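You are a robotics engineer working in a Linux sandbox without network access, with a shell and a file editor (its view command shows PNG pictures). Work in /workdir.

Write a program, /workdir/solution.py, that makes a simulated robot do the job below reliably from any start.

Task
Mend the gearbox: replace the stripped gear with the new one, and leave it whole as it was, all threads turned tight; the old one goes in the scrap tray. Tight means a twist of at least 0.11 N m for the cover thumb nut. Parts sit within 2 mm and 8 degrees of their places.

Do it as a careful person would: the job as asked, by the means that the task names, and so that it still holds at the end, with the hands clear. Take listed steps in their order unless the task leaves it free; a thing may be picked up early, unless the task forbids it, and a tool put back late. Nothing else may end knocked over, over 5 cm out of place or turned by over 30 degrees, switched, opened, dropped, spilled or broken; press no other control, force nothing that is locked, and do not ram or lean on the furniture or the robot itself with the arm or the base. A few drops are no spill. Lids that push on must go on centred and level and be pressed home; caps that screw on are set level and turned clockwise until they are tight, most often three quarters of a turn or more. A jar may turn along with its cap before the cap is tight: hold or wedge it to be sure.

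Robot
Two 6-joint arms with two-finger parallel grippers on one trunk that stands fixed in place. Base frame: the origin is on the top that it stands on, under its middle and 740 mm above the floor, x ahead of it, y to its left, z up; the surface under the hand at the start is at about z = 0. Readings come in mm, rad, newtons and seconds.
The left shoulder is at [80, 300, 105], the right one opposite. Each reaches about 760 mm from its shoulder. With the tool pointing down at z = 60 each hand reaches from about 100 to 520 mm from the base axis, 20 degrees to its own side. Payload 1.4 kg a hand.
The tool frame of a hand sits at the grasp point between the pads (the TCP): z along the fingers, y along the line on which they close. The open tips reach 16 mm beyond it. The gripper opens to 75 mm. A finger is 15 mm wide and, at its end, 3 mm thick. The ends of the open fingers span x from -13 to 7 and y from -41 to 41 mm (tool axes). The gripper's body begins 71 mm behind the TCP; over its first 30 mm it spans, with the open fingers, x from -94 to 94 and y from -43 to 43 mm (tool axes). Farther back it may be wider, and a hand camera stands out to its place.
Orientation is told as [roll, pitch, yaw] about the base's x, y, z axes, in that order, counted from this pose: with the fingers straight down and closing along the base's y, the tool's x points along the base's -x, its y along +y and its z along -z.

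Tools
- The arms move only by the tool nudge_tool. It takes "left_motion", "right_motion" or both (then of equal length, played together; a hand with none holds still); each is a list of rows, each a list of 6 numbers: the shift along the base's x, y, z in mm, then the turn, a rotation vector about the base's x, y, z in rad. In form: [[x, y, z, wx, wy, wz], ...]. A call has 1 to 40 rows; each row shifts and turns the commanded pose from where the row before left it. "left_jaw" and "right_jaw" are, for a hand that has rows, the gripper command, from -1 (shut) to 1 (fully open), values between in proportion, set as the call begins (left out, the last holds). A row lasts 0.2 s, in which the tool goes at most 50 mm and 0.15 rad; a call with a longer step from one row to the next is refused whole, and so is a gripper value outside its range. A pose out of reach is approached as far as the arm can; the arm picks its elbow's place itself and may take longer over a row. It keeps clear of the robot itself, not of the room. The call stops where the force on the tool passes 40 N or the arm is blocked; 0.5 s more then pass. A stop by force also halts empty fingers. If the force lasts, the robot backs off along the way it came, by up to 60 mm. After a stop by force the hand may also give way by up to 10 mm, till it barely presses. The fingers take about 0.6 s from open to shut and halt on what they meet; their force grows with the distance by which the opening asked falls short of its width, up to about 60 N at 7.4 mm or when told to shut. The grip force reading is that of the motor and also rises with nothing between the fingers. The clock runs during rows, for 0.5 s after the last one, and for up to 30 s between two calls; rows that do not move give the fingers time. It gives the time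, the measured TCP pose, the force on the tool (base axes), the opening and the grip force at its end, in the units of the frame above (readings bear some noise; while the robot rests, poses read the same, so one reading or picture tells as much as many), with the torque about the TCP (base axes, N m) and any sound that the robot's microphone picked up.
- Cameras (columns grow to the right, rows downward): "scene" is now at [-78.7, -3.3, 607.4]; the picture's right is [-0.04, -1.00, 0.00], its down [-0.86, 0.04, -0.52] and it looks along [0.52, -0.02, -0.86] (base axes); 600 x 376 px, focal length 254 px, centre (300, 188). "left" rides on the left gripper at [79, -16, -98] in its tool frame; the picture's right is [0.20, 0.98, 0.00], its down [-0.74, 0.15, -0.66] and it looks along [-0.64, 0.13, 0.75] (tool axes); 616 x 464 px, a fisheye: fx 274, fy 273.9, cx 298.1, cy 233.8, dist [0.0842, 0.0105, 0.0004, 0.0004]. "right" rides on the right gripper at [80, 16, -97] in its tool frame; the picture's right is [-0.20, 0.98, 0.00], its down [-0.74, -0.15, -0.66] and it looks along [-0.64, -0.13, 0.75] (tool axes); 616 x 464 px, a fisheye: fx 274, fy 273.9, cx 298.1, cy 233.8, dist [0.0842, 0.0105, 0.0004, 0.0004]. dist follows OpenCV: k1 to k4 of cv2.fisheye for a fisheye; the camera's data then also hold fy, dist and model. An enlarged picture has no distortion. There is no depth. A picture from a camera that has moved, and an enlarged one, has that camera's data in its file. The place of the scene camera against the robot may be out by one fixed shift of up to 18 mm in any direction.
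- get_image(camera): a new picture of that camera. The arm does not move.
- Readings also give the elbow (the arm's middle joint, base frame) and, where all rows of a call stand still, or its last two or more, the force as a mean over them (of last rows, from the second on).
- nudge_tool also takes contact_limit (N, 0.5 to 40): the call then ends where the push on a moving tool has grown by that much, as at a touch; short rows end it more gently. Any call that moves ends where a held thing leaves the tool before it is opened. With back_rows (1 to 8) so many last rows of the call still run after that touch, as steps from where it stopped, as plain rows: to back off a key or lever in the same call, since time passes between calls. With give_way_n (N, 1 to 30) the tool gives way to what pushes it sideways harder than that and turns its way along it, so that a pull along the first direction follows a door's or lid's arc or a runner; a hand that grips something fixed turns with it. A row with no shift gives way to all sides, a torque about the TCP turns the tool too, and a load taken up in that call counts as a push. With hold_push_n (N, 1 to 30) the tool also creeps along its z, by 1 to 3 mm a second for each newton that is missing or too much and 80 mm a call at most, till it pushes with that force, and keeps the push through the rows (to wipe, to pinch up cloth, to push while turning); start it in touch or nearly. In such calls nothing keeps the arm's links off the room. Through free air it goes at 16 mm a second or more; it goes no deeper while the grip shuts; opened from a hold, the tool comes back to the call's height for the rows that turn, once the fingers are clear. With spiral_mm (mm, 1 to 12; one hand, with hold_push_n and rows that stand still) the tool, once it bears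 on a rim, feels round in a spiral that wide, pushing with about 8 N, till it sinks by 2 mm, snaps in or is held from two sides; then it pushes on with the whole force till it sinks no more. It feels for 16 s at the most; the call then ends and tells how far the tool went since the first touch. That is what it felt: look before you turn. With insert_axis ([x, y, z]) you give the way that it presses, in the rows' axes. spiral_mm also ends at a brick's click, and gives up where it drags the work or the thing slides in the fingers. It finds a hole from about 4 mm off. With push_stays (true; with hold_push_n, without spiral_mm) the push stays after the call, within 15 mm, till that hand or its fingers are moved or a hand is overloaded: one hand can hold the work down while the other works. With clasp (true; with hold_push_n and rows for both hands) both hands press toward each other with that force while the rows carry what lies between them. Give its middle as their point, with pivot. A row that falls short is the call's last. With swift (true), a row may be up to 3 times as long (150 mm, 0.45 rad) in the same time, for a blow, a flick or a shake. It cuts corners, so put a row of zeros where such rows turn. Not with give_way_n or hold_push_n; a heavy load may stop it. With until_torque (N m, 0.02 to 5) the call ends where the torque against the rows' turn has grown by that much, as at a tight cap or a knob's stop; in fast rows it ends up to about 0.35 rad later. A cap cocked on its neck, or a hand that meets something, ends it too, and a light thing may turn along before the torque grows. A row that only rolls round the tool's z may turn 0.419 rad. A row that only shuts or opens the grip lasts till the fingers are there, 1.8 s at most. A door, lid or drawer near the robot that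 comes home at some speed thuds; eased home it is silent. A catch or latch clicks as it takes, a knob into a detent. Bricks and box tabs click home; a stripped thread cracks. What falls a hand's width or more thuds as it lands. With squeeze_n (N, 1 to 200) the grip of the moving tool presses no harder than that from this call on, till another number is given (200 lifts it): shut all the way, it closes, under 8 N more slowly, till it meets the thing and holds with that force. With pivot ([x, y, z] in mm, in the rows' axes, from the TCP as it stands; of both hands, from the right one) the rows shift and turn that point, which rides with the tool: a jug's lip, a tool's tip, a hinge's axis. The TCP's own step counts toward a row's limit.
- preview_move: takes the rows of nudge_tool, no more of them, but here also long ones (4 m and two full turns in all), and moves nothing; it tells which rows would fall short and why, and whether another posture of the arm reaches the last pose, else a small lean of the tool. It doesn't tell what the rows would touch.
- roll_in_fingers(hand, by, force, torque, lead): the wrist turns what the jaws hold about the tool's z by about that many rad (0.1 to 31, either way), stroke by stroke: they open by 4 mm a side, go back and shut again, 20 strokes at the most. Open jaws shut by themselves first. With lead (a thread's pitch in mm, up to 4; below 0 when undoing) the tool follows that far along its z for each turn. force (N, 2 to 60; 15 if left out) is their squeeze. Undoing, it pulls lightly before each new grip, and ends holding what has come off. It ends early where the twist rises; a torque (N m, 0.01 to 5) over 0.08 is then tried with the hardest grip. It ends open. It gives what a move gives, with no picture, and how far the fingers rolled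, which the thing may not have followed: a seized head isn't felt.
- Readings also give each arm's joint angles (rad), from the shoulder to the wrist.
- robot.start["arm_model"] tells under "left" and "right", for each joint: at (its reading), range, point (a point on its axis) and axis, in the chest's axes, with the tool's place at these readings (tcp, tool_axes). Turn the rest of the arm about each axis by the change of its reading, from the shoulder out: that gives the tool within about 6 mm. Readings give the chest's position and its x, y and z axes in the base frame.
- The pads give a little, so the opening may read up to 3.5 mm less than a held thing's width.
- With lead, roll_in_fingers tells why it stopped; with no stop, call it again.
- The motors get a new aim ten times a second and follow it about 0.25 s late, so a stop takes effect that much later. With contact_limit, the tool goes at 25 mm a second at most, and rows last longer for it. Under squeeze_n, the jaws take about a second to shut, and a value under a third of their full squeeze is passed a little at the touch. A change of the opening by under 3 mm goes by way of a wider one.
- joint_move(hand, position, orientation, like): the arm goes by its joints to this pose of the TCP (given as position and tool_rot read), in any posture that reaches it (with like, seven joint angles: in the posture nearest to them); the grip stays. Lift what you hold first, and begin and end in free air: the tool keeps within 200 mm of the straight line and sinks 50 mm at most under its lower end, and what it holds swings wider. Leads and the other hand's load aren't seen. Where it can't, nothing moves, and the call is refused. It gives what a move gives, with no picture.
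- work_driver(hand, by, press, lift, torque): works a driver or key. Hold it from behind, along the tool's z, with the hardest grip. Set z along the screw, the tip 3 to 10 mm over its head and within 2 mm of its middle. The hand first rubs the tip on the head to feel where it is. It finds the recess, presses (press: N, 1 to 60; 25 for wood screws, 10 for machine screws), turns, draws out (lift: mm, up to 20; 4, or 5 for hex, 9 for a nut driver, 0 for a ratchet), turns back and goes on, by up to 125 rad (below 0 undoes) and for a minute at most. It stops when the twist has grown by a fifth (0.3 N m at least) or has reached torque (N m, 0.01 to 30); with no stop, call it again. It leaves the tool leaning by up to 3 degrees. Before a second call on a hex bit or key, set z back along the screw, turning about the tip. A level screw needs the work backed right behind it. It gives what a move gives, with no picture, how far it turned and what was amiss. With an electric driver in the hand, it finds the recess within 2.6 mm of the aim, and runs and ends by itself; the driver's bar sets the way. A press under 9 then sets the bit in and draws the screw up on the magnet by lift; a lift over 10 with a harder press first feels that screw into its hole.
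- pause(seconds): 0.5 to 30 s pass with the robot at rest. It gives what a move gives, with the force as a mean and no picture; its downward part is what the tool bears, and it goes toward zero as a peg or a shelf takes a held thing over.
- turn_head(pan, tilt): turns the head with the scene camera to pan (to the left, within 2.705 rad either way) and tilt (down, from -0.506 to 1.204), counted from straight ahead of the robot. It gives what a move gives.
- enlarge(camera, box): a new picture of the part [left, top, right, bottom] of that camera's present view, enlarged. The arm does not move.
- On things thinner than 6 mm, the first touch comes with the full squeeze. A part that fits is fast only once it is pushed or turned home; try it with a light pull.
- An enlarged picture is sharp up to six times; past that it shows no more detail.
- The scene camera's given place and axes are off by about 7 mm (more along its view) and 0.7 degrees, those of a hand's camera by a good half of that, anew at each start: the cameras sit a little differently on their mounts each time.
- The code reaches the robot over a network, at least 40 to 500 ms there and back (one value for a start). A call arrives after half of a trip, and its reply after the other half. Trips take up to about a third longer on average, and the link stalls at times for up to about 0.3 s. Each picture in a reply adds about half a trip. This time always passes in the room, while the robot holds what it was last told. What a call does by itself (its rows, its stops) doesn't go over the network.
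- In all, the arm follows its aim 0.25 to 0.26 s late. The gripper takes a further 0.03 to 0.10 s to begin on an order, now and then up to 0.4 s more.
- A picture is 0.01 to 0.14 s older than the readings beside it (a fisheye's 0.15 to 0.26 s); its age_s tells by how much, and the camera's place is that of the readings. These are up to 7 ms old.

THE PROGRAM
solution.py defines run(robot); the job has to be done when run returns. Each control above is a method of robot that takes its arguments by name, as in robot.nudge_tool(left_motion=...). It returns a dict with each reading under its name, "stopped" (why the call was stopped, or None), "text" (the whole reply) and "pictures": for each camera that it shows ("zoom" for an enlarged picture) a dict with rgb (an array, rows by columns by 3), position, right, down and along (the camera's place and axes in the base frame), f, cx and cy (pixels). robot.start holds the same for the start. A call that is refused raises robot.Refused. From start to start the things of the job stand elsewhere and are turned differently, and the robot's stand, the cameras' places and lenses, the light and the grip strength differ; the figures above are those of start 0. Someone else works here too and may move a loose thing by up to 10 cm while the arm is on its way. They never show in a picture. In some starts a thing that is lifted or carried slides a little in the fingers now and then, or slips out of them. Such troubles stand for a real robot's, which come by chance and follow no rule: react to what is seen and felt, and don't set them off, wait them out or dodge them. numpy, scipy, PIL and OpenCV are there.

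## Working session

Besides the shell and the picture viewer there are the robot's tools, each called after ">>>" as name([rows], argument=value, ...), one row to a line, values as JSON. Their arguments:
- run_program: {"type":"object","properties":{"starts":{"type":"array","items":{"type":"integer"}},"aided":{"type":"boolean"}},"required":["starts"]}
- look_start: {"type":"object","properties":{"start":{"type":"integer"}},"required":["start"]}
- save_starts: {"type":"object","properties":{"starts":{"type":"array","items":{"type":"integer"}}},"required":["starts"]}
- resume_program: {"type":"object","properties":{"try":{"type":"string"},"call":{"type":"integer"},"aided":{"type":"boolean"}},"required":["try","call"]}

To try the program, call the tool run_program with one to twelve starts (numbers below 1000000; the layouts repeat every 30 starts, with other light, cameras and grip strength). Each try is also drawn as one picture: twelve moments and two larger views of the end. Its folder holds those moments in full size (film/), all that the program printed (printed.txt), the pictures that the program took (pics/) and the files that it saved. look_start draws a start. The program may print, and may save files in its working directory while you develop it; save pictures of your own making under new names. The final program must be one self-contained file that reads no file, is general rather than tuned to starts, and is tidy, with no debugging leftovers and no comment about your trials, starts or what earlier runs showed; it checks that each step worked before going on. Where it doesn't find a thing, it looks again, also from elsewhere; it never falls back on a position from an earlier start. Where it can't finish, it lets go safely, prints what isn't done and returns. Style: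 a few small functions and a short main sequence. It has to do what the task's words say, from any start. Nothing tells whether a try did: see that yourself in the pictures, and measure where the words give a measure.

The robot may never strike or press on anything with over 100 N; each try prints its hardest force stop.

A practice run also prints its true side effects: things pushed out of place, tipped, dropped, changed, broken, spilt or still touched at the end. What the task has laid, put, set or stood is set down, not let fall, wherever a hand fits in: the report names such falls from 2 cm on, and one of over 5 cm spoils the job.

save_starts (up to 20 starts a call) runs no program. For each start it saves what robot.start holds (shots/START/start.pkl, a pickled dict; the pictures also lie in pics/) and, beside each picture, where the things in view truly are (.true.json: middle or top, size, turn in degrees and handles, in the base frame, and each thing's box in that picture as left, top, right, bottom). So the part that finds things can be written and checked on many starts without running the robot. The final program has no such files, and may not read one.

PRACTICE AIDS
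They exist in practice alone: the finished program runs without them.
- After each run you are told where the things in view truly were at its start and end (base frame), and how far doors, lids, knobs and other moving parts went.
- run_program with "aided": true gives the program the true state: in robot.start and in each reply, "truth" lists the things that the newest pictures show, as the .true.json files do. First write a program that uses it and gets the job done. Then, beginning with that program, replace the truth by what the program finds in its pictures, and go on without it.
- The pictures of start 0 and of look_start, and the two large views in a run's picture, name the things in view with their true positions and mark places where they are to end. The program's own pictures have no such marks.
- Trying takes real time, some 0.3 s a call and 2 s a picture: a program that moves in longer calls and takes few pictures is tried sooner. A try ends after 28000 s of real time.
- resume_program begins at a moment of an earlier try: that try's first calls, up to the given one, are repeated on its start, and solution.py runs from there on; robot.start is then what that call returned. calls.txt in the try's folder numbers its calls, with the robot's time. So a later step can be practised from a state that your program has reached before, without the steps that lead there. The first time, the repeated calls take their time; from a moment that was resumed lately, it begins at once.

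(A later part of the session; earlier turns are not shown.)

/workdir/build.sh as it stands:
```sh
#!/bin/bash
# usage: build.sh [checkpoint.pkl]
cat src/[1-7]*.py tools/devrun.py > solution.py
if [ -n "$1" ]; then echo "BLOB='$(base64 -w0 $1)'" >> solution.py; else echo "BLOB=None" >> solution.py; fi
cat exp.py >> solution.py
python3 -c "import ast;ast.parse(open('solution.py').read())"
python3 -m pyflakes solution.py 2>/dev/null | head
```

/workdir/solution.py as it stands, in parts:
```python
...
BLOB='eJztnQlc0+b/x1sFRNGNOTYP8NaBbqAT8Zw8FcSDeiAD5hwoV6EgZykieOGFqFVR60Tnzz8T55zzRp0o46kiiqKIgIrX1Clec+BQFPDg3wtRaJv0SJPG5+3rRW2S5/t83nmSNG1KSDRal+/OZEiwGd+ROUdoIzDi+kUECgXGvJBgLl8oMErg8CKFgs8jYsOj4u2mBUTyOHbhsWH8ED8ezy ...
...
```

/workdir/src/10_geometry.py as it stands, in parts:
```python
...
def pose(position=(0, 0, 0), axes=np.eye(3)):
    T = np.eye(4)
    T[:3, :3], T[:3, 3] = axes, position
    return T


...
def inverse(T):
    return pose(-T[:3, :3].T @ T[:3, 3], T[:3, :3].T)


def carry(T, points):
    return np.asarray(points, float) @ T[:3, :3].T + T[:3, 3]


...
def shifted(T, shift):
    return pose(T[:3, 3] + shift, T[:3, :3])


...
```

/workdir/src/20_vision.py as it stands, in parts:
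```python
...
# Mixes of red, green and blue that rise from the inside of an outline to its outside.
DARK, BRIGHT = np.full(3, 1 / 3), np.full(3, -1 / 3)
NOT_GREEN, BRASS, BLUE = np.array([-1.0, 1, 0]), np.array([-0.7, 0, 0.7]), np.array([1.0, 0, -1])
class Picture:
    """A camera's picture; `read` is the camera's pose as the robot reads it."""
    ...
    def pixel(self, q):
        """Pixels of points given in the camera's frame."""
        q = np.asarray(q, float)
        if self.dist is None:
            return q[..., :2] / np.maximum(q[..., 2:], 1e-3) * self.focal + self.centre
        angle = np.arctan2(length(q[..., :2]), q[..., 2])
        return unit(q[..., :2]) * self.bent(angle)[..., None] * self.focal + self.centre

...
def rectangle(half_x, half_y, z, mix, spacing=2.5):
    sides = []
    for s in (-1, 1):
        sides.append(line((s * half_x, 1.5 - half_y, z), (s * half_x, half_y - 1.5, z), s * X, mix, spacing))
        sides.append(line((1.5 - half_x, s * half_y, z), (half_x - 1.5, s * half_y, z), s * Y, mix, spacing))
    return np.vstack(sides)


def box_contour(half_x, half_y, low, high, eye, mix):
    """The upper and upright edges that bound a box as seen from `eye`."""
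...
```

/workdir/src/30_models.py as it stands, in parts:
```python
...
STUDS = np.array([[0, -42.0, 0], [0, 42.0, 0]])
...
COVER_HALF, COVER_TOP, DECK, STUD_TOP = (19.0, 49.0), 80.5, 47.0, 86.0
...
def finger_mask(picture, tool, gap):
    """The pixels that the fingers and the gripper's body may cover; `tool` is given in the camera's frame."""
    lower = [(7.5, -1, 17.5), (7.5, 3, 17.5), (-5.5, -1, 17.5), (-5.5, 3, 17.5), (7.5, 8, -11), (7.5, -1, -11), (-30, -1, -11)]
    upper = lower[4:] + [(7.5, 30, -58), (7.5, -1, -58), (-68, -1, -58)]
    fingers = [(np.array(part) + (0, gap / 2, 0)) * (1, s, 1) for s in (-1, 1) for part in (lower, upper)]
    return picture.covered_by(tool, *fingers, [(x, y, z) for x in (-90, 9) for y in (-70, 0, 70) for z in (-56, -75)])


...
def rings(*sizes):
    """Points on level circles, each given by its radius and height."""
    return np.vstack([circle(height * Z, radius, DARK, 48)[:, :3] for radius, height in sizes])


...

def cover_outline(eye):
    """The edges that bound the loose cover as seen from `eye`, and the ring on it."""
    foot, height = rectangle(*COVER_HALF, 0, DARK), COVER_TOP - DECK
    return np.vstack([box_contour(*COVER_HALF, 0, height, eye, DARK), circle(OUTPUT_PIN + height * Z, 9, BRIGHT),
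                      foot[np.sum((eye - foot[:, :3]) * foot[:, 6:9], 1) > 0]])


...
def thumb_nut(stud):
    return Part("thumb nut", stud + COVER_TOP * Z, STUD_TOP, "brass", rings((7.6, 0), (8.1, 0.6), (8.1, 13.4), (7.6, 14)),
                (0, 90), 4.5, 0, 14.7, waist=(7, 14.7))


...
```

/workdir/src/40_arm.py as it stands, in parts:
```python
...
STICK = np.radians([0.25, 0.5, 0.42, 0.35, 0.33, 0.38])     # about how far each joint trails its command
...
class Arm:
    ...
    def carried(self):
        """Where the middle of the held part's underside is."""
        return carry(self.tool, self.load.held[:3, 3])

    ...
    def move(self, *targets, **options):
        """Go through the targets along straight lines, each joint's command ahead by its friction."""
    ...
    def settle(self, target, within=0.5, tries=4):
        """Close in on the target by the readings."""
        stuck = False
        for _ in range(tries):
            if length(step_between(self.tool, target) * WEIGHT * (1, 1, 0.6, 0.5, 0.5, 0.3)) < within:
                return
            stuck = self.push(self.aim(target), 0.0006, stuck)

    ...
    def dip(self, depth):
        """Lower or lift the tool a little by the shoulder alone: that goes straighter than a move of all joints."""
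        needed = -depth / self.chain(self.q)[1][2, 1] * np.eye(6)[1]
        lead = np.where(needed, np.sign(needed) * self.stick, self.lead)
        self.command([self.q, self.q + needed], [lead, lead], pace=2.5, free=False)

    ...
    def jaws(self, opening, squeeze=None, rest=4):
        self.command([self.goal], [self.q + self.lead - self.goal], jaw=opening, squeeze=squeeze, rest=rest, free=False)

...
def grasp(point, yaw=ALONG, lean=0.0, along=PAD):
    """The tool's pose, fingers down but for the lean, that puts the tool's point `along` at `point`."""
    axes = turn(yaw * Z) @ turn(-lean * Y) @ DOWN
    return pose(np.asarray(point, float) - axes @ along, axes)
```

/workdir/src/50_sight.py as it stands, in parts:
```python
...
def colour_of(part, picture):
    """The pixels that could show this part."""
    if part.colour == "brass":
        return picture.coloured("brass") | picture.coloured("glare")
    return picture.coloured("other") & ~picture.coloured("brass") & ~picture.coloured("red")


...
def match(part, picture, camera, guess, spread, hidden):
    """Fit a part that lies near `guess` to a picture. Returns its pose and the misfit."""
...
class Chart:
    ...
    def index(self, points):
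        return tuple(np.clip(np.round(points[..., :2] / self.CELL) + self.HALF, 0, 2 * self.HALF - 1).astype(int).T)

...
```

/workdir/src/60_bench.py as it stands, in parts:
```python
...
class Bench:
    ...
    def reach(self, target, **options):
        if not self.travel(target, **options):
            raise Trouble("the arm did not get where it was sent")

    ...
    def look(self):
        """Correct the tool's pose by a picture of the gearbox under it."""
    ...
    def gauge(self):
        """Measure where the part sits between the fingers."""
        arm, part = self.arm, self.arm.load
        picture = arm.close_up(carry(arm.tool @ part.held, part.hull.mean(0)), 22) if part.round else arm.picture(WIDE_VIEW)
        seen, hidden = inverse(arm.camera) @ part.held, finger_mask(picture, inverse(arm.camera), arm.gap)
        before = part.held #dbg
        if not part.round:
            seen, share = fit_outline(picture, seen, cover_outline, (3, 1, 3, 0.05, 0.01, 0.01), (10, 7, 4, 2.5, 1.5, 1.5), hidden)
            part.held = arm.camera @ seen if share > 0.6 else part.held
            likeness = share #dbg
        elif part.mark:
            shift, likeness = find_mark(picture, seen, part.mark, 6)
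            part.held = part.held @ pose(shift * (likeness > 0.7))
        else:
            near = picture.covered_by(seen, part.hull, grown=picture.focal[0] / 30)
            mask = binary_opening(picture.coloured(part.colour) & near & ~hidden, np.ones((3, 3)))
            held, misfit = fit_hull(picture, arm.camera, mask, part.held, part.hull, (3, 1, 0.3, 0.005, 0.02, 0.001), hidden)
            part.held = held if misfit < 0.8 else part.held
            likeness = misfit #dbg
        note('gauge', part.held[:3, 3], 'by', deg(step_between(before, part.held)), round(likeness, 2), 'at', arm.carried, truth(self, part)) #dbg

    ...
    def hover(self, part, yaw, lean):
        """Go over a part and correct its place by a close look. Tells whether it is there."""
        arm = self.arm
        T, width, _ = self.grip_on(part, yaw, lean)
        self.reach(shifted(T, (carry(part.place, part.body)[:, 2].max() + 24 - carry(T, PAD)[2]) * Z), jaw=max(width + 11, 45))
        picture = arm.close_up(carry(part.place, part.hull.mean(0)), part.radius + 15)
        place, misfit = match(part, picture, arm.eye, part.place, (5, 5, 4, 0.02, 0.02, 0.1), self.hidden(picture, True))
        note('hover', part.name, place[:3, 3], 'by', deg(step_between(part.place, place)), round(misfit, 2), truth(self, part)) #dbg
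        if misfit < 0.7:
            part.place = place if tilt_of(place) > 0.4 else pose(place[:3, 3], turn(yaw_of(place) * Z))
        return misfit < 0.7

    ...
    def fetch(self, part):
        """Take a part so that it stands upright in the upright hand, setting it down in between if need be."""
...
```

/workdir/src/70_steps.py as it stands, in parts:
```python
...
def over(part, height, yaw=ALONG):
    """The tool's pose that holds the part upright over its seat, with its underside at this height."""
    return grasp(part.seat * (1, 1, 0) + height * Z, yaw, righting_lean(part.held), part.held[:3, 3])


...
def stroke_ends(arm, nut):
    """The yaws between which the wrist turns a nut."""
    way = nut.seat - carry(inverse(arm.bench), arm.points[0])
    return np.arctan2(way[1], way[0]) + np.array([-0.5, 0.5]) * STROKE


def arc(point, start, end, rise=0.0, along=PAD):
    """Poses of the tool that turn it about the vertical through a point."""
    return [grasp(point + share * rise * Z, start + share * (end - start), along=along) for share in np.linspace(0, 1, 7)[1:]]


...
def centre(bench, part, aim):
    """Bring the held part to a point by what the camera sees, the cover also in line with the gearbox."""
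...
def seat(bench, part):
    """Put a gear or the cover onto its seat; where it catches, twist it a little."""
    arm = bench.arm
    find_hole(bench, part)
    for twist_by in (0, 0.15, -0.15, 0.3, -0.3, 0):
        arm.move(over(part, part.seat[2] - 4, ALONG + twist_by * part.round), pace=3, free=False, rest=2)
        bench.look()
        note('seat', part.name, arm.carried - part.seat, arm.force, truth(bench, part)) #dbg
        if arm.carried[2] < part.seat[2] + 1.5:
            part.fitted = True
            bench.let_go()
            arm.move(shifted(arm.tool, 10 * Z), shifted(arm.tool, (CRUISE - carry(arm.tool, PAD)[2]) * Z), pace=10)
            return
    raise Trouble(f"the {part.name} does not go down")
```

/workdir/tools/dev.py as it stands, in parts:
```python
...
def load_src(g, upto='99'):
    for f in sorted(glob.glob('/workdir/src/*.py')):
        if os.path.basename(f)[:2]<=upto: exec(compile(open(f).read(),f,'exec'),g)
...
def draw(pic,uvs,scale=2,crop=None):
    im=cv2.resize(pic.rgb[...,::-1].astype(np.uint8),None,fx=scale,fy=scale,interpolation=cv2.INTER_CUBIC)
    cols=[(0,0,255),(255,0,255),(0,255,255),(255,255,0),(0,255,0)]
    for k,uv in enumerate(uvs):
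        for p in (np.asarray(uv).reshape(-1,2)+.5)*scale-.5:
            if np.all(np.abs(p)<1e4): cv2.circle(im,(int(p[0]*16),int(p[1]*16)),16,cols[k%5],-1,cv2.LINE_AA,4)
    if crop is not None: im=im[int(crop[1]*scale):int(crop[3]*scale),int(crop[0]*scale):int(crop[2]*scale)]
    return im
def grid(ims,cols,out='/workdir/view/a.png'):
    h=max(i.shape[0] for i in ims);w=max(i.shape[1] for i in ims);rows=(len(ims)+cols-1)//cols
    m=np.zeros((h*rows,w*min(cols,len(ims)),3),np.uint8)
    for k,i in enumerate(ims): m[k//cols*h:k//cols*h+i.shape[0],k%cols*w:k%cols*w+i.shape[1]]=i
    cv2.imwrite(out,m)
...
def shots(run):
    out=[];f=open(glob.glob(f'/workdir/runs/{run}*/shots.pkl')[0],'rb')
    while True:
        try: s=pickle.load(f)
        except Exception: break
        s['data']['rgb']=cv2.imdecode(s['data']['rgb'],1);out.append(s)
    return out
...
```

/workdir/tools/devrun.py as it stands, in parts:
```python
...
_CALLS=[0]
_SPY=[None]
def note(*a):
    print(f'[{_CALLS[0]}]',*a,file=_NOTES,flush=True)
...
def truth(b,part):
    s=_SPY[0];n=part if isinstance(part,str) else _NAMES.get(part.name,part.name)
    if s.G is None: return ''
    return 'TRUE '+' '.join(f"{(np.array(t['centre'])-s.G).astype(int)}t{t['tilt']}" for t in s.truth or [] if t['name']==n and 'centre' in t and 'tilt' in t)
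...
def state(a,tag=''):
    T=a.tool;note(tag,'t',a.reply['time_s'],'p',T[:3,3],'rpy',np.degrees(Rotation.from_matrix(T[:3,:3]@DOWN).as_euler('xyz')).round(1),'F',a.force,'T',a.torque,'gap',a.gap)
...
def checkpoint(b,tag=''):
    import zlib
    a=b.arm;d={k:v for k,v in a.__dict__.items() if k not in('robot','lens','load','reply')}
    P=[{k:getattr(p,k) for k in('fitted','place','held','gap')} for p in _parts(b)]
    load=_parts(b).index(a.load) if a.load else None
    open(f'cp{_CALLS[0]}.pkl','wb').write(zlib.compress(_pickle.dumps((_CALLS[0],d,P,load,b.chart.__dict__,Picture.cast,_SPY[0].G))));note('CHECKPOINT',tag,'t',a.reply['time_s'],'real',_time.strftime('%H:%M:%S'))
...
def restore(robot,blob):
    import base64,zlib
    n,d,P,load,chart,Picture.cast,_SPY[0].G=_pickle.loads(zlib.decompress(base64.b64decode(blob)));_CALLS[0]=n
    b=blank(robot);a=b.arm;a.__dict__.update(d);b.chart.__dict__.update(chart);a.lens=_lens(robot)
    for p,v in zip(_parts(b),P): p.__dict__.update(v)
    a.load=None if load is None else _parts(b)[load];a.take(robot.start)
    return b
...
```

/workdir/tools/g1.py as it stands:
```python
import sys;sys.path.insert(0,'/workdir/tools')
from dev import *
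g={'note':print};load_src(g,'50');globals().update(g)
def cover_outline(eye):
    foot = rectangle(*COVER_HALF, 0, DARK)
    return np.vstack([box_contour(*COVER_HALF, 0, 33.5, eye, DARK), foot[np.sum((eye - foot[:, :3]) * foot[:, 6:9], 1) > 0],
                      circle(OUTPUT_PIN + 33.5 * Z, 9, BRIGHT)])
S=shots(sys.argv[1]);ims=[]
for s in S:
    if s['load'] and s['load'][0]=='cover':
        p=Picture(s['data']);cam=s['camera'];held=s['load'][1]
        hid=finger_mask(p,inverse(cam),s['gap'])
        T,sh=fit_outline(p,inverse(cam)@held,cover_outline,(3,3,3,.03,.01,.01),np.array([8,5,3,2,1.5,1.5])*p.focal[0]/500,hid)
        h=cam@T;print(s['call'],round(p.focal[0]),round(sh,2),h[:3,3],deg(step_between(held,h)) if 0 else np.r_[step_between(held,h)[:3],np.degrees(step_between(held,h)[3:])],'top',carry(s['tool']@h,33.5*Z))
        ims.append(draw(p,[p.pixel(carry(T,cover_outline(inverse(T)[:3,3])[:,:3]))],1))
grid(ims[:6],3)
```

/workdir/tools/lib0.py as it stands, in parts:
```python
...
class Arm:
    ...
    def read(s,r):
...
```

View /workdir/view/a.png

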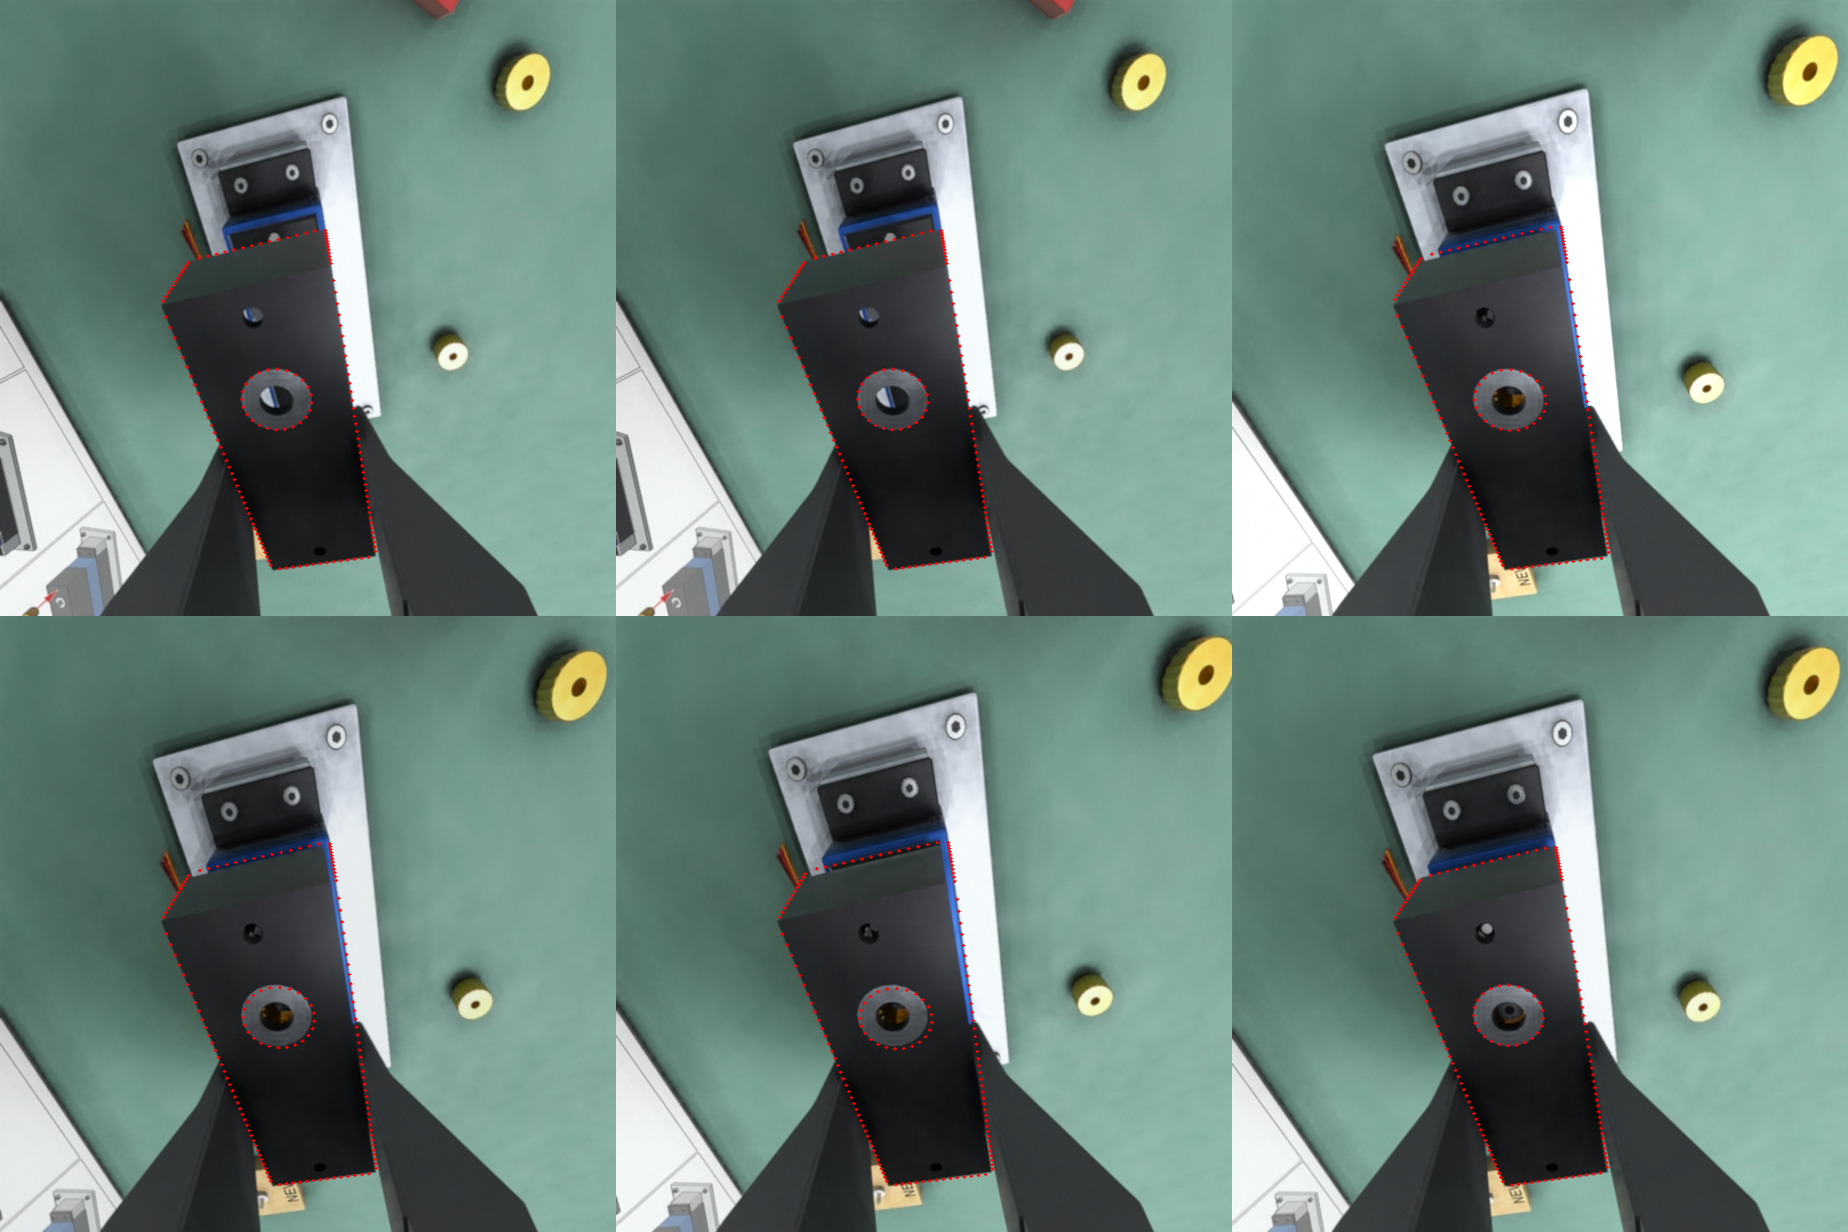

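```bash
cd /workdir && python3 - <<'EOF'
p='src/30_models.py';s=open(p).read()
s=s.replace('foot, height = rectangle(*COVER_HALF, 0, DARK)','foot, height = rectangle(*COVER_HALF, 0, BLACK)').replace('box_contour(*COVER_HALF, 0, height, eye, DARK)','box_contour(*COVER_HALF, 0, height, eye, BLACK)')
open(p,'w').write(s)
p='src/20_vision.py';s=open(p).read()
s=s.replace('DARK, BRIGHT = np.full(3, 1 / 3), np.full(3, -1 / 3)','DARK, BRIGHT, BLACK = np.full(3, 1 / 3), np.full(3, -1 / 3), np.array([-0.5, 0, 1])')
open(p,'w').write(s)
p='tools/g1.py';s=open(p).read()
a=s.index('def cover_outline');b=s.index('S=shots')
s=s[:a]+s[b:].replace('(3,3,3,.03,.01,.01),np.array([8,5,3,2,1.5,1.5])*p.focal[0]/500','(3, 1, 3, 0.05, 0.01, 0.01), (10, 7, 4, 2.5, 1.5, 1.5)')
open(p,'w').write(s)
p='src/70_steps.py';s=open(p).read()
s=s.replace('part.seat[2] + 1.5:','part.seat[2] + 2.5:')
open(p,'w').write(s)
EOF
python3 tools/g1.py 024;python3 tools/g1.py 023; ./build.sh runs/023_start21/cp282.pkl
```

```text
284 436 0.87 [ 3.32  0.16 32.19] [ 1.28  0.16 -0.26 -0.19  0.29  0.27] top [  0.53  -1.4  130.72]
285 436 0.87 [ 3.3   0.16 32.21] [ 1.26  0.16 -0.24 -0.2   0.28  0.26] top [ -0.18  -2.72 131.11]
287 436 0.86 [ 3.1  -0.06 32.43] [-0.25 -0.27  0.27  0.3  -0.18 -0.1 ] top [ 1.39  0.22 93.12]
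288 436 0.82 [ 3.08 -0.08 32.44] [-0.27 -0.28  0.28  0.32 -0.18 -0.09] top [ 2.16 -0.67 94.04]
290 436 0.81 [ 3.17  0.13 32.35] [-1.44 -0.82  1.79  0.22 -1.45 -0.54] top [ 2.38 -0.15 93.22]
294 436 0.63 [ 3.98  0.54 31.6 ] [-0.62 -0.42  1.04 -0.11 -0.92 -0.31] top [-0.18  0.33 89.93]
297 436 0.78 [ 3.06 -0.06 32.46] [-1.54 -1.01  1.89  0.54 -1.51 -0.58] top [ 0.04 -0.77 89.49]
301 436 0.67 [ 4.94  0.83 30.67] [ 0.34 -0.12  0.11  0.05 -0.45 -0.2 ] top [ 0.08 -0.69 93.57]
304 436 0.78 [ 3.04 -0.15 32.47] [-1.56 -1.11  1.91  0.68 -1.49 -0.56] top [-0.66 -0.23 81.16]
306 436 0.79 [ 3.05 -0.15 32.48] [-1.56 -1.11  1.91  0.67 -1.45 -0.55] top [-0.48 -0.6  81.3 ]
308 436 0.79 [ 3.07 -0.15 32.47] [-1.53 -1.1   1.91  0.66 -1.42 -0.56] top [-0.4  -0.51 81.43]
310 436 0.78 [ 3.16 -0.02 32.4 ] [-1.45 -0.98  1.83  0.49 -1.35 -0.58] top [-0.32 -0.18 81.51]
312 436 0.79 [ 3.16 -0.   32.39] [-1.44 -0.96  1.83  0.46 -1.34 -0.58] top [-0.3   0.23 81.43]
314 436 0.79 [ 3.18  0.02 32.37] [-1.42 -0.93  1.81  0.41 -1.31 -0.58] top [-0.36 -0.86 81.26]
284 436 0.88 [ 1.93 -0.23 31.05] [-0.11 -0.23 -1.4   0.22 -0.35 -0.11] top [  1.18   0.64 135.16]
285 1263 0.98 [ 2.14 -0.17 30.89] [ 0.09 -0.17 -1.56  0.13 -0.07  0.07] top [  0.56   0.31 135.82]
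286 274 0.85 [ 2.15 -0.15 31.03] [ 0.6   0.1  -1.42  0.13 -0.16  0.07] top [  0.54   0.25 135.68]
289 436 0.87 [ 1.97 -0.22 31.  ] [ 0.43  0.03 -1.45  0.29 -0.29 -0.05] top [ -1.37  -0.35 124.8 ]
293 436 0.85 [ 1.97 -0.23 31.  ] [ 0.42  0.02 -1.45  0.28 -0.29 -0.03] top [ -0.95  -0.8  121.61]
297 436 0.87 [ 1.98 -0.21 30.99] [ 0.43  0.03 -1.46  0.29 -0.29 -0.05] top [ -0.71  -2.37 122.86]
313 436 0.83 [ 1.81 -0.25 31.11] [ 0.27  0.   -1.34  0.27 -0.3   0.01] top [-0.25  0.06 90.25]
314 274 0.77 [ 1.83 -0.36 31.36] [ 0.29 -0.12 -1.09  0.27 -0.32 -0.04] top [ 0.01 -1.84 90.63]
```

>>> resume_program(try="023_start21", call=282, aided=true)

```text
start 21: the program ran to its end; ended at 560 s after 34 calls; force stops 0; side effects: none; picture: runs/025_start21/film.png
truly, at the start (base frame, mm): new gear middle [251.0, -220.0, 7.0], turned 30.0 degrees; steel output gear middle [337.0, -228.0, 73.0], turned -90.0 degrees; gear cover middle [337.0, -208.0, 64.0], turned -90.0 degrees; cover thumb nut middle [337.0, -166.0, 87.0], turned -90.0 degrees; cover thumb nut middle [337.0, -250.0, 87.0], turned -90.0 degrees; scrap tray top [280.0, -356.0, 4.0], turned -39.0 degrees; white signal plug middle [415.0, 279.0, 5.0], turned -90.0 degrees; red signal plug middle [415.0, 325.0, 5.0], turned -90.0 degrees; white signal plug middle [415.0, 235.0, 5.0], turned -90.0 degrees; white signal lead middle [314.0, 257.0, 2.0]; yellow signal plug middle [415.0, 189.0, 5.0], turned -90.0 degrees; scrap tray middle [280.0, -356.0, 11.0], turned -39.0 degrees; yellow signal plug middle [415.0, 145.0, 5.0], turned -90.0 degrees; yellow signal lead middle [314.0, 167.0, 2.0]; servo leaflet middle [590.0, -117.0, 133.0], turned -95.0 degrees; wiring chart middle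 [646.0, 392.0, 133.0], turned -90.0 degrees
truly, at the end (base frame, mm): steel output gear middle [337.0, -228.0, 73.0], turned -87.0 degrees; gear cover middle [337.0, -208.0, 64.0], turned -90.0 degrees; cover thumb nut middle [238.0, -273.0, 7.0], turned -97.0 degrees; cover thumb nut middle [262.0, -169.0, 7.0], turned -94.0 degrees; stripped gear middle [281.0, -355.0, 11.0], turned -72.0 degrees; scrap tray top [281.0, -356.0, 4.0], turned -39.0 degrees; spare gear block middle [397.0, -48.0, 12.0], turned -90.0 degrees; white signal lead middle [314.0, 257.0, 2.0]; scrap tray middle [281.0, -356.0, 11.0], turned -39.0 degrees; red signal plug middle [415.0, 325.0, 5.0], turned -90.0 degrees; white signal plug middle [415.0, 279.0, 5.0], turned -90.0 degrees; white signal plug middle [415.0, 235.0, 5.0], turned -90.0 degrees; yellow signal lead middle [314.0, 167.0, 2.0]; yellow signal plug middle [415.0, 189.0, 5.0], turned -90.0 degrees; yellow signal plug middle [415.0, 145.0, 5.0], turned -90.0 degrees; servo leaflet middle [590.0, -117.0, 133.0], turned -95.0 degrees
```

```bash
cd /workdir && grep -v '\] look 0.[5-9]' runs/025*/notes.txt | cut -c1-190
```

```text
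[285] gauge [ 3.3   0.15 32.21] by [ 1.26  0.15 -0.24 -0.19  0.28  0.26] 0.88 at [-0.   -2.72 97.59] TRUE [  1  -2 114]t0
[288] gauge [ 3.03 -0.1  32.48] by [-0.27 -0.26  0.27  0.28 -0.16 -0.07] 0.8 at [ 2.26 -0.27 60.91] TRUE [ 3  0 77]t1
[302] aim [0. 0. 0.] at [-1.19 -0.52  1.36] 0.16
[303] dip [-1.41 -0.8  -5.45] [-1.6 -0.4  0.2]
[305] seat cover [-0.4  -0.32  0.29] [4.74 2.25 3.29] TRUE [ 0  0 64]t0
[308] CHECKPOINT cover seated t 550.2 real 18:52:41
[308] grip 0.0 [90.  0.] [ 0.43 65.75]
[310] hover thumb nut [-73.22  45.89  -8.41] by [-0.93  5.69 -7.66  0.56 -0.28 -0.2 ] 0.22 TRUE [-99 -65   7]t0 [-75  39   7]t0
[316] touch True 8.67 [-2.2 -0.6  6.7]
[316] Traceback (most recent call last):
  File "solution.py", line 1354, in run
    try: f(Spy(robot))
         ~^^^^^^^^^^^^
  File "solution.py", line 1363, in run
    nut=b.nuts[0];b.fetch(nut);checkpoint(b,'nut held')
                  ~~~~~~~^^^^^
  File "solution.py", line 1088, in fetch
    self.pick(part)
    ~~~~~~~~~^^^^^^
  File "solution.py", line 1073, in pick
    raise Trouble(f"the fingertips did not find the bench beside the {part.name}")
<run_path>.Trouble: the fingertips did not find the bench beside the thumb nut

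[316] END t 560.4 real 18:52:52
```

```bash
cd /workdir && cat > tools/g2.py <<'EOF'
import sys;sys.path.insert(0,'/workdir/tools')
from dev import *
g={'note':print};load_src(g,'50');globals().update(g)
S=shots('025');s=S[-1];p=Picture(s['data']);Picture.cast=s['cast'];eye=s['tool']@s['camera']
nut=thumb_nut(STUDS[0]);hid=finger_mask(p,inverse(s['camera']),s['gap']);ims=[]
for sz in (4,0.3):
    T,m=match(nut,p,eye,pose((-72.3,40.2,-.7)),(5,5,sz,.02,.02,.1),hid);print(T[:3,3],m)
    ims.append(draw(p,[p.pixel(carry(inverse(eye)@T,nut.hull))],1))
ims.append(cv2.cvtColor(colour_of(nut,p).astype(np.uint8)*255,8))
grid(ims,3)
EOF
python3 tools/g2.py
```

```text
[-73.22  45.89  -8.41] 0.22523663707635433
[-74.03  42.47  -0.98] 0.524996536675473
```

View /workdir/view/a.png

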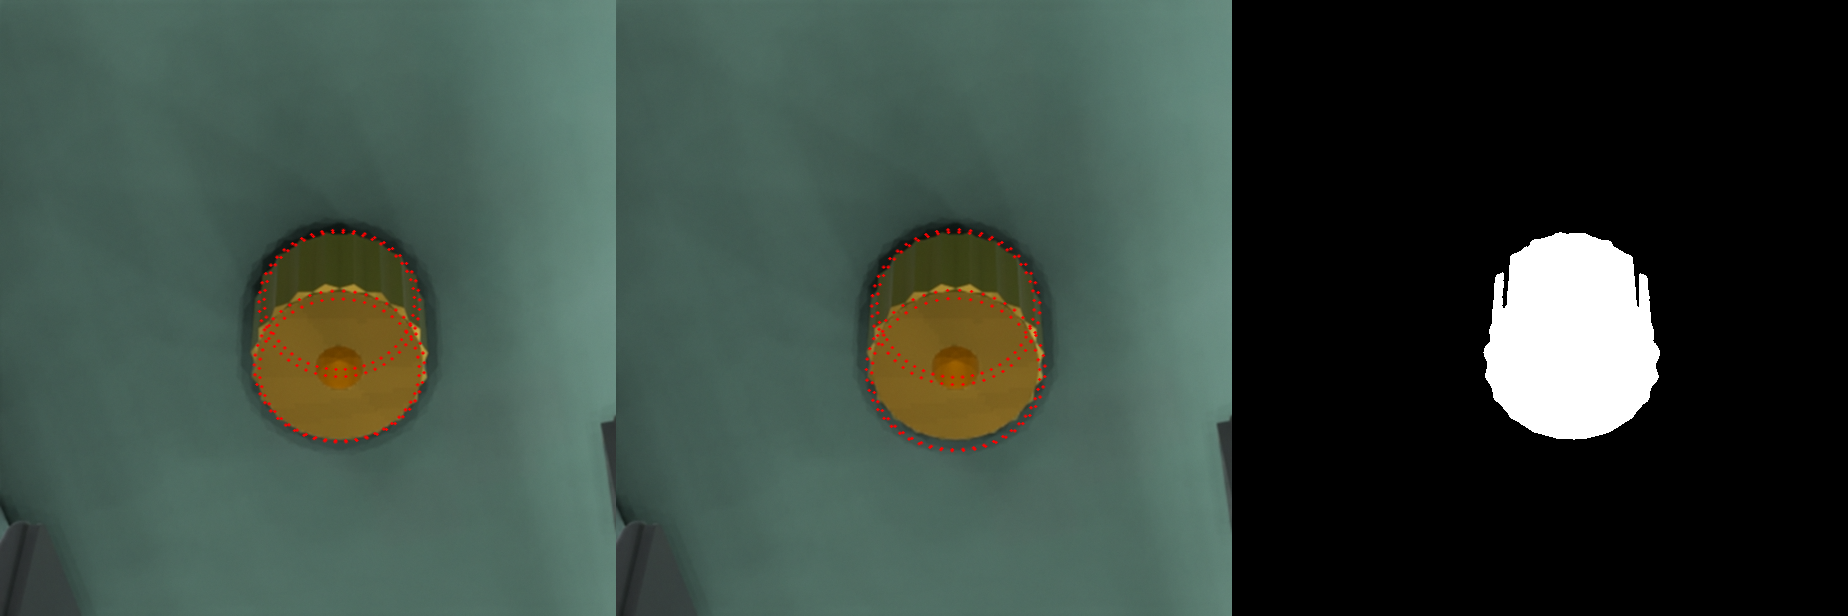

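```bash
cd /workdir && cat > tools/g2.py <<'EOF'
import sys;sys.path.insert(0,'/workdir/tools')
from dev import *
g={'note':print};load_src(g,'50');globals().update(g)
S=shots('025');s=S[-1];p=Picture(s['data']);Picture.cast=s['cast'];eye=s['tool']@s['camera']
nut=thumb_nut(STUDS[0]);hid=finger_mask(p,inverse(s['camera']),s['gap']);ims=[];R=[]
for r in (7.7,7.85,8.0):
  for c in (.6,.9,1.2):
   for h in (1.,1.5,2):
    for r0 in (r-c,):
        nut.hull=rings((r0,0),(r,h),(r,14-h),(r-c,14))
        T,m=match(nut,p,eye,pose((-74.3,41.2,0)),(5,5,.1,.003,.003,.1),hid);R.append((m,r,c,h,T[:3,3],T))
for x in sorted(R,key=lambda x:x[0])[:8]: print(x[:5])
m,r,c,h,_,T=min(R,key=lambda x:x[0]);nut.hull=rings((r-c,0),(r,h),(r,14-h),(r-c,14))
print(match(nut,p,eye,pose((-72.3,40.2,-.7)),(5,5,4,.02,.02,.1),hid)[0][:3,3])
EOF
python3 tools/g2.py
```

```text
(np.float64(0.05989646773674759), 8.0, 1.2, 2, array([-74.28,  41.37,  -0.  ]))
(np.float64(0.0813433712593789), 7.85, 1.2, 1.5, array([-74.27,  41.35,  -0.01]))
(np.float64(0.08406929377026368), 7.85, 0.9, 1.5, array([-74.28,  41.34,  -0.01]))
(np.float64(0.10246119116200623), 8.0, 0.9, 2, array([-74.29,  41.32,  -0.01]))
(np.float64(0.10916591202612433), 7.85, 0.9, 2, array([-74.29,  41.25,   0.01]))
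(np.float64(0.11942179899927605), 7.7, 0.9, 1.5, array([-74.27,  41.29,   0.02]))
(np.float64(0.11998182945968217), 7.7, 1.2, 1.5, array([-74.27,  41.3 ,   0.02]))
(np.float64(0.13518135581545), 7.7, 0.6, 1.5, array([-74.28,  41.24,   0.  ]))
[-74.22  41.47  -0.2 ]
```

```bash
cd /workdir && sed -i 's/rings((7.6, 0), (8.1, 0.6), (8.1, 13.4), (7.6, 14))/rings((6.8, 0), (8, 2), (8, 12), (6.8, 14))/' src/30_models.py && sed -i 's/(5, 5, 4, 0.02, 0.02, 0.1), self.hidden/(5, 5, 1, 0.02, 0.02, 0.1), self.hidden/' src/60_bench.py && cat > exp.py <<'EOF'
@guarded
def run(robot):
    b=restore(robot,BLOB);a=b.arm
    nut=b.nuts[0];b.fetch(nut);checkpoint(b,'nut held')
    start,end=stroke_ends(a,nut)
    b.reach(over(nut,93,end));b.look();b.gauge();a.move(over(nut,89,end));b.look()
    centre(b,nut,nut.seat*(1,1,0)+88*Z);note(a.carried);a.dip(a.carried[2]-78);state(a);note(a.carried);b.look();note(a.carried,truth(b,nut));checkpoint(b,'nut on stud')
    for yaw in np.linspace(end,start,9)[1:]:
        a.move(over(nut,80,yaw),free=False);state(a,'turn');note(a.carried)
    b.look();note(a.carried,truth(b,nut))
    a.dip(-7);state(a,'pull');note(a.carried);b.look();note(a.carried,truth(b,nut));checkpoint(b,'pulled')
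EOF
./build.sh runs/025_start21/cp308.pkl
```

```text
(no output)
```

>>> resume_program(try="025_start21", call=308, aided=true)

```text
start 21: the program ran to its end; ended at 602 s after 41 calls; force stops 0; side effects: winch nut1 is still touched; picture: runs/026_start21/film.png
truly, at the start (base frame, mm): new gear middle [251.0, -220.0, 7.0], turned 30.0 degrees; steel output gear middle [337.0, -228.0, 73.0], turned -90.0 degrees; gear cover middle [337.0, -208.0, 64.0], turned -90.0 degrees; cover thumb nut middle [337.0, -166.0, 87.0], turned -90.0 degrees; cover thumb nut middle [337.0, -250.0, 87.0], turned -90.0 degrees; scrap tray top [280.0, -356.0, 4.0], turned -39.0 degrees; white signal plug middle [415.0, 279.0, 5.0], turned -90.0 degrees; red signal plug middle [415.0, 325.0, 5.0], turned -90.0 degrees; white signal plug middle [415.0, 235.0, 5.0], turned -90.0 degrees; white signal lead middle [314.0, 257.0, 2.0]; yellow signal plug middle [415.0, 189.0, 5.0], turned -90.0 degrees; scrap tray middle [280.0, -356.0, 11.0], turned -39.0 degrees; yellow signal plug middle [415.0, 145.0, 5.0], turned -90.0 degrees; yellow signal lead middle [314.0, 167.0, 2.0]; servo leaflet middle [590.0, -117.0, 133.0], turned -95.0 degrees; wiring chart middle [646.0, 392.0, 133.0], turned -90.0 degrees
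truly, at the end (base frame, mm): steel output gear middle [337.0, -228.0, 73.0], turned -87.0 degrees; gear cover middle [337.0, -208.0, 64.0], turned -90.0 degrees; cover thumb nut middle [238.0, -273.0, 7.0], turned -97.0 degrees; cover thumb nut middle [337.0, -250.0, 91.0], turned 68.0 degrees; stripped gear middle [281.0, -355.0, 11.0], turned -72.0 degrees; scrap tray top [281.0, -356.0, 4.0], turned -39.0 degrees; scrap tray middle [281.0, -356.0, 11.0], turned -39.0 degrees; white signal lead middle [314.0, 257.0, 2.0]; red signal plug middle [415.0, 325.0, 5.0], turned -90.0 degrees; white signal plug middle [415.0, 279.0, 5.0], turned -90.0 degrees; spare gear block middle [397.0, -48.0, 12.0], turned -90.0 degrees; white signal plug middle [415.0, 235.0, 5.0], turned -90.0 degrees; yellow signal lead middle [314.0, 167.0, 2.0]; yellow signal plug middle [415.0, 189.0, 5.0], turned -90.0 degrees; servo leaflet middle [590.0, -117.0, 133.0], turned -95.0 degrees; yellow signal plug middle [415.0, 145.0, 5.0], turned -90.0 degrees
```

```bash
cd /workdir && cat runs/026*/notes.txt | cut -c1-190
```

```text
[308] grip 0.0 [90.  0.] [ 0.43 65.75]
[310] hover thumb nut [-74.17  41.74  -0.43] by [-1.88  1.54  0.32 -0.11 -0.24  0.3 ] 0.06 TRUE [-99 -65   7]t0 [-75  39   7]t0
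[318] touch True 0.81 [-0.6 -0.2  6.8]
[320] closed 15.2 14.7
[321] CHECKPOINT nut held t 566.7 real 18:55:42
[323] look 0.65 [-0.38 -1.19  0.74  0.03  0.27  0.16]
[324] gauge [ 1.14 -0.33 22.96] by [ 0.23 -0.33  0.   -0.   -0.14  0.  ] 0.05 at [  1.81 -43.12  92.46] TRUE [-99 -65   7]t0 [  1 -44  99]t0
[326] look 0.65 [ 0.33 -0.41 -0.64  0.24  0.12 -0.1 ]
[328] look 0.64 [ 0.01 -0.23  0.01 -0.12  0.02 -0.11]
[332] look 0.65 [ 0.16  0.16  0.38  0.06 -0.17 -0.01]
[336] look 0.66 [-0.26  0.38 -0.49  0.07  0.13  0.33]
[336] [  0.87 -42.18  87.94]
[337]  t 583.8 p [ -0.05 -41.28 106.94] rpy [  0.7   0.1 110.1] F [-4.9 -1.   5.3] T [ 0.13 -0.14  0.03] gap 14.7
[337] [  0.41 -42.37  83.97]
[338] look 0.69 [-0.11  0.81  0.6   0.07 -0.17 -0.06]
[338] [  0.37 -41.53  84.58] TRUE [-99 -65   7]t0 [  0 -42  92]t0
[338] CHECKPOINT nut on stud t 583.8 real 18:56:16
[339] turn t 587.0 p [  0.65 -40.45 107.3 ] rpy [-0.6  0.2 85.6] F [-2.3 -0.1  1.8] T [-0.13  0.11  0.08] gap 14.2
[339] [  1.12 -41.72  84.35]
[340] turn t 588.9 p [  1.11 -40.5  107.77] rpy [-0.5 -0.2 60.6] F [-4.6 -0.9  1.7] T [ 0.07 -0.17  0.1 ] gap 14.2
[340] [  1.02 -41.69  84.8 ]
[341] turn t 590.6 p [  2.14 -40.87 107.73] rpy [-0.5 -0.2 35.5] F [-4.5 -1.1  1.3] T [ 0.05 -0.02  0.05] gap 14.2
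[341] [  1.58 -41.92  84.77]
[342] turn t 592.4 p [  1.81 -41.42 107.61] rpy [-0.6 -0.5 10.4] F [0.7 0.4 3.3] T [-0.04 -0.02  0.12] gap 14.2
[342] [  0.99 -42.16  84.64]
[343] turn t 594.2 p [  1.64 -41.99 107.58] rpy [ -0.1  -0.7 -14.8] F [4.9 1.2 5.1] T [-0.08  0.11  0.09] gap 14.3
[343] [  0.72 -42.13  84.61]
[344] turn t 596.1 p [  1.43 -42.69 107.57] rpy [ -0.1  -0.7 -39.8] F [8.  0.2 5.8] T [-0.13  0.16  0.09] gap 14.3
[344] [  0.53 -42.41  84.6 ]
[345] turn t 597.9 p [  0.91 -43.27 107.37] rpy [  0.1  -0.5 -64.4] F [4.  0.2 5.5] T [-0.11  0.01  0.08] gap 14.3
[345] [  0.25 -42.55  84.4 ]
[346] turn t 599.6 p [  0.41 -43.22 107.34] rpy [  0.3  -0.4 -89.8] F [3.1 0.  4.2] T [-0.11  0.16  0.09] gap 14.3
[346] [  0.21 -42.24  84.37]
[347] look 0.75 [-0.08 -0.02 -0.66 -0.42  0.22 -0.05]
[347] [  0.04 -42.43  83.71] TRUE [-99 -65   7]t0 [  0 -42  91]t0
[348] pull t 602.4 p [  0.12 -43.55 106.85] rpy [  0.8  -0.8 -89.9] F [5.3 1.1 0. ] T [-0.07  0.19  0.05] gap 14.6
[348] [  0.11 -42.74  83.87]
[349] look 0.77 [ 0.04  0.27 -0.15  0.1   0.04 -0.04]
[349] [  0.14 -42.43  83.72] TRUE [-99 -65   7]t0 [  0 -42  91]t0
[349] CHECKPOINT pulled t 602.4 real 18:56:56
[349] END t None real 18:56:56
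```

```bash
cd /workdir && cat > exp.py <<'EOF'
def tn(): return [(t['centre'],t.get('turn',t.get('yaw'))) for t in _SPY[0].truth if t['name']=='cover thumb nut' and t['centre'][2]>50]
@guarded
def run(robot):
    b=restore(robot,BLOB);a=b.arm
    nut=b.nuts[0];start,end=stroke_ends(a,nut);a.load=None;point=nut.seat+8*Z;hard=0
    for stroke in range(16):
        a.move(grasp(point,start),*arc(point,start,end),jaw=27,first=2,swift=True)
        b.look();note(tn())
        if stroke==0: note([t for t in _SPY[0].truth if t['name']=='cover thumb nut'])
        a.settle(grasp(point,end),1.0,2)
        if stroke==7: checkpoint(b,'nut nearly down')
        a.jaws(0,[20,20,10,35,60,60][hard],rest=2);tq=[]
        n=2 if stroke<7 else 8
        for yaw in np.linspace(end,start,n+1)[1:]:
            a.move(grasp(point,yaw),free=False);tq.append((a.torque[2],np.degrees(a.lead[5]),a.gap,a.reply['right_gripper_force']))
        note('stroke',stroke,'\n',np.array(tq).T)
        if np.degrees(abs(a.lead[5]))>.9 or hard: hard+=1
        if hard==6: break
        point[2]=max(point[2]-.3,86.5)
    a.move(a.tool,jaw=27,rest=3);a.move(shifted(a.tool,25*Z));b.look();note(tn())
EOF
./build.sh runs/026_start21/cp349.pkl
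```

```text
(no output)
```

>>> resume_program(try="026_start21", call=349, aided=true)

```text
start 21: the program ran to its end; ended at 718 s after 49 calls; force stops 0; side effects: none; picture: runs/027_start21/film.png
truly, at the start (base frame, mm): new gear middle [251.0, -220.0, 7.0], turned 30.0 degrees; steel output gear middle [337.0, -228.0, 73.0], turned -90.0 degrees; gear cover middle [337.0, -208.0, 64.0], turned -90.0 degrees; cover thumb nut middle [337.0, -166.0, 87.0], turned -90.0 degrees; cover thumb nut middle [337.0, -250.0, 87.0], turned -90.0 degrees; scrap tray top [280.0, -356.0, 4.0], turned -39.0 degrees; white signal plug middle [415.0, 279.0, 5.0], turned -90.0 degrees; red signal plug middle [415.0, 325.0, 5.0], turned -90.0 degrees; white signal plug middle [415.0, 235.0, 5.0], turned -90.0 degrees; white signal lead middle [314.0, 257.0, 2.0]; yellow signal plug middle [415.0, 189.0, 5.0], turned -90.0 degrees; scrap tray middle [280.0, -356.0, 11.0], turned -39.0 degrees; yellow signal plug middle [415.0, 145.0, 5.0], turned -90.0 degrees; yellow signal lead middle [314.0, 167.0, 2.0]; servo leaflet middle [590.0, -117.0, 133.0], turned -95.0 degrees; wiring chart middle [646.0, 392.0, 133.0], turned -90.0 degrees
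truly, at the end (base frame, mm): steel output gear middle [337.0, -228.0, 73.0], turned -87.0 degrees; gear cover middle [337.0, -208.0, 64.0], turned -90.0 degrees; cover thumb nut middle [238.0, -273.0, 7.0], turned -97.0 degrees; cover thumb nut middle [337.0, -250.0, 89.0], turned 139.0 degrees; stripped gear middle [281.0, -355.0, 11.0], turned -72.0 degrees; scrap tray top [281.0, -356.0, 4.0], turned -39.0 degrees; scrap tray middle [281.0, -356.0, 11.0], turned -39.0 degrees; white signal lead middle [314.0, 257.0, 2.0]; red signal plug middle [415.0, 325.0, 5.0], turned -90.0 degrees; white signal plug middle [415.0, 279.0, 5.0], turned -90.0 degrees; white signal plug middle [415.0, 235.0, 5.0], turned -90.0 degrees; spare gear block middle [397.0, -48.0, 12.0], turned -90.0 degrees; yellow signal lead middle [314.0, 167.0, 2.0]; yellow signal plug middle [415.0, 189.0, 5.0], turned -90.0 degrees; servo leaflet middle [590.0, -117.0, 133.0], turned -95.0 degrees; yellow signal plug middle [415.0, 145.0, 5.0], turned -90.0 degrees
```

```bash
cd /workdir && grep -v '\] look' runs/027*/notes.txt | cut -c1-400
```

```text
[351] [([337.0, -250.0, 91.0], 77.0)]
[351] [{'name': 'cover thumb nut', 'centre': [238.0, -273.0, 7.0], 'size': [16.0, 16.0, 14.0], 'yaw': -97.0, 'tilt': 0, 'foot_top_z': [0.0, 14.0]}, {'name': 'cover thumb nut', 'centre': [337.0, -250.0, 91.0], 'size': [16.0, 16.0, 14.0], 'yaw': 77.0, 'tilt': 0, 'foot_top_z': [84.0, 98.0]}]
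[356] stroke 0 
 [[ 0.09  0.03]
 [ 0.83  0.69]
 [14.6  14.6 ]
 [15.9  16.  ]]
[358] [([337.0, -250.0, 91.0], -112.0)]
[362] stroke 1 
 [[ 0.09  0.02]
 [ 1.11  1.11]
 [15.   14.9 ]
 [16.4  16.5 ]]
[364] [([337.0, -250.0, 91.0], 57.0)]
[369] stroke 2 
 [[ 0.09  0.13]
 [ 0.58  0.32]
 [14.8  14.2 ]
 [16.4  16.1 ]]
[371] [([337.0, -250.0, 90.0], -155.0)]
[376] stroke 3 
 [[ 0.05  0.07]
 [ 0.63  0.43]
 [14.7  14.3 ]
 [13.3   9.7 ]]
[378] [([337.0, -250.0, 90.0], 21.0)]
[382] stroke 4 
 [[ 0.06  0.09]
 [ 0.82  1.1 ]
 [14.9  14.9 ]
 [32.5  32.5 ]]
[384] [([337.0, -250.0, 89.0], 179.0)]
[388] stroke 5 
 [[ 0.07  0.12]
 [ 0.6   0.63]
 [14.3  13.5 ]
 [55.   55.5 ]]
[390] [([337.0, -250.0, 89.0], -22.0)]
[395] stroke 6 
 [[ 0.05  0.08]
 [ 0.7   0.61]
 [14.6  14.6 ]
 [55.   55.  ]]
[398] [([337.0, -250.0, 89.0], 139.0)]
[398] END t None real 19:02:34
```

```bash
cd /workdir && cat > exp.py <<'EOF'
def tn(): return [(t['foot_top_z'],t['yaw']) for t in _SPY[0].truth if t['name']=='cover thumb nut' and t['centre'][2]>50]
@guarded
def run(robot):
    b=restore(robot,BLOB);a=b.arm;_CALLS[0]=398;a.goal=a.q;a.lead=np.zeros(6);a.doubt[:,0,0]=STICK**2
    nut=b.nuts[0];start,end=stroke_ends(a,nut);a.load=None;point=nut.seat+6.5*Z;hard=0
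    b.look();a.move(grasp(point,start))
    for stroke in range(10):
        a.move(grasp(point,start),*arc(point,start,end),jaw=27,first=2,swift=True)
        b.look();note(tn())
        a.settle(grasp(point,end),1.0,2)
        checkpoint(b,'before stroke')
        a.jaws(0,[20,10,30,45,60,60][hard],rest=2);tq=[]
        for yaw in np.linspace(end,start,9)[1:] if not hard else end-np.radians([2,4,6,8,12,16,24,32]):
            a.move(grasp(point,yaw),free=False);tq.append((a.torque[2],np.degrees(a.lead[5]),a.gap,a.reply['right_gripper_force']))
        note('stroke',stroke,'\n',np.array(tq).T)
        if np.mean(np.array(tq)[-2:,0])>.19 or hard: hard+=1
        if hard==5: break
    a.move(a.tool,jaw=27,rest=3);a.move(shifted(a.tool,25*Z));b.look();note(tn())
EOF
./build.sh runs/026_start21/cp349.pkl
```

```text
(no output)
```

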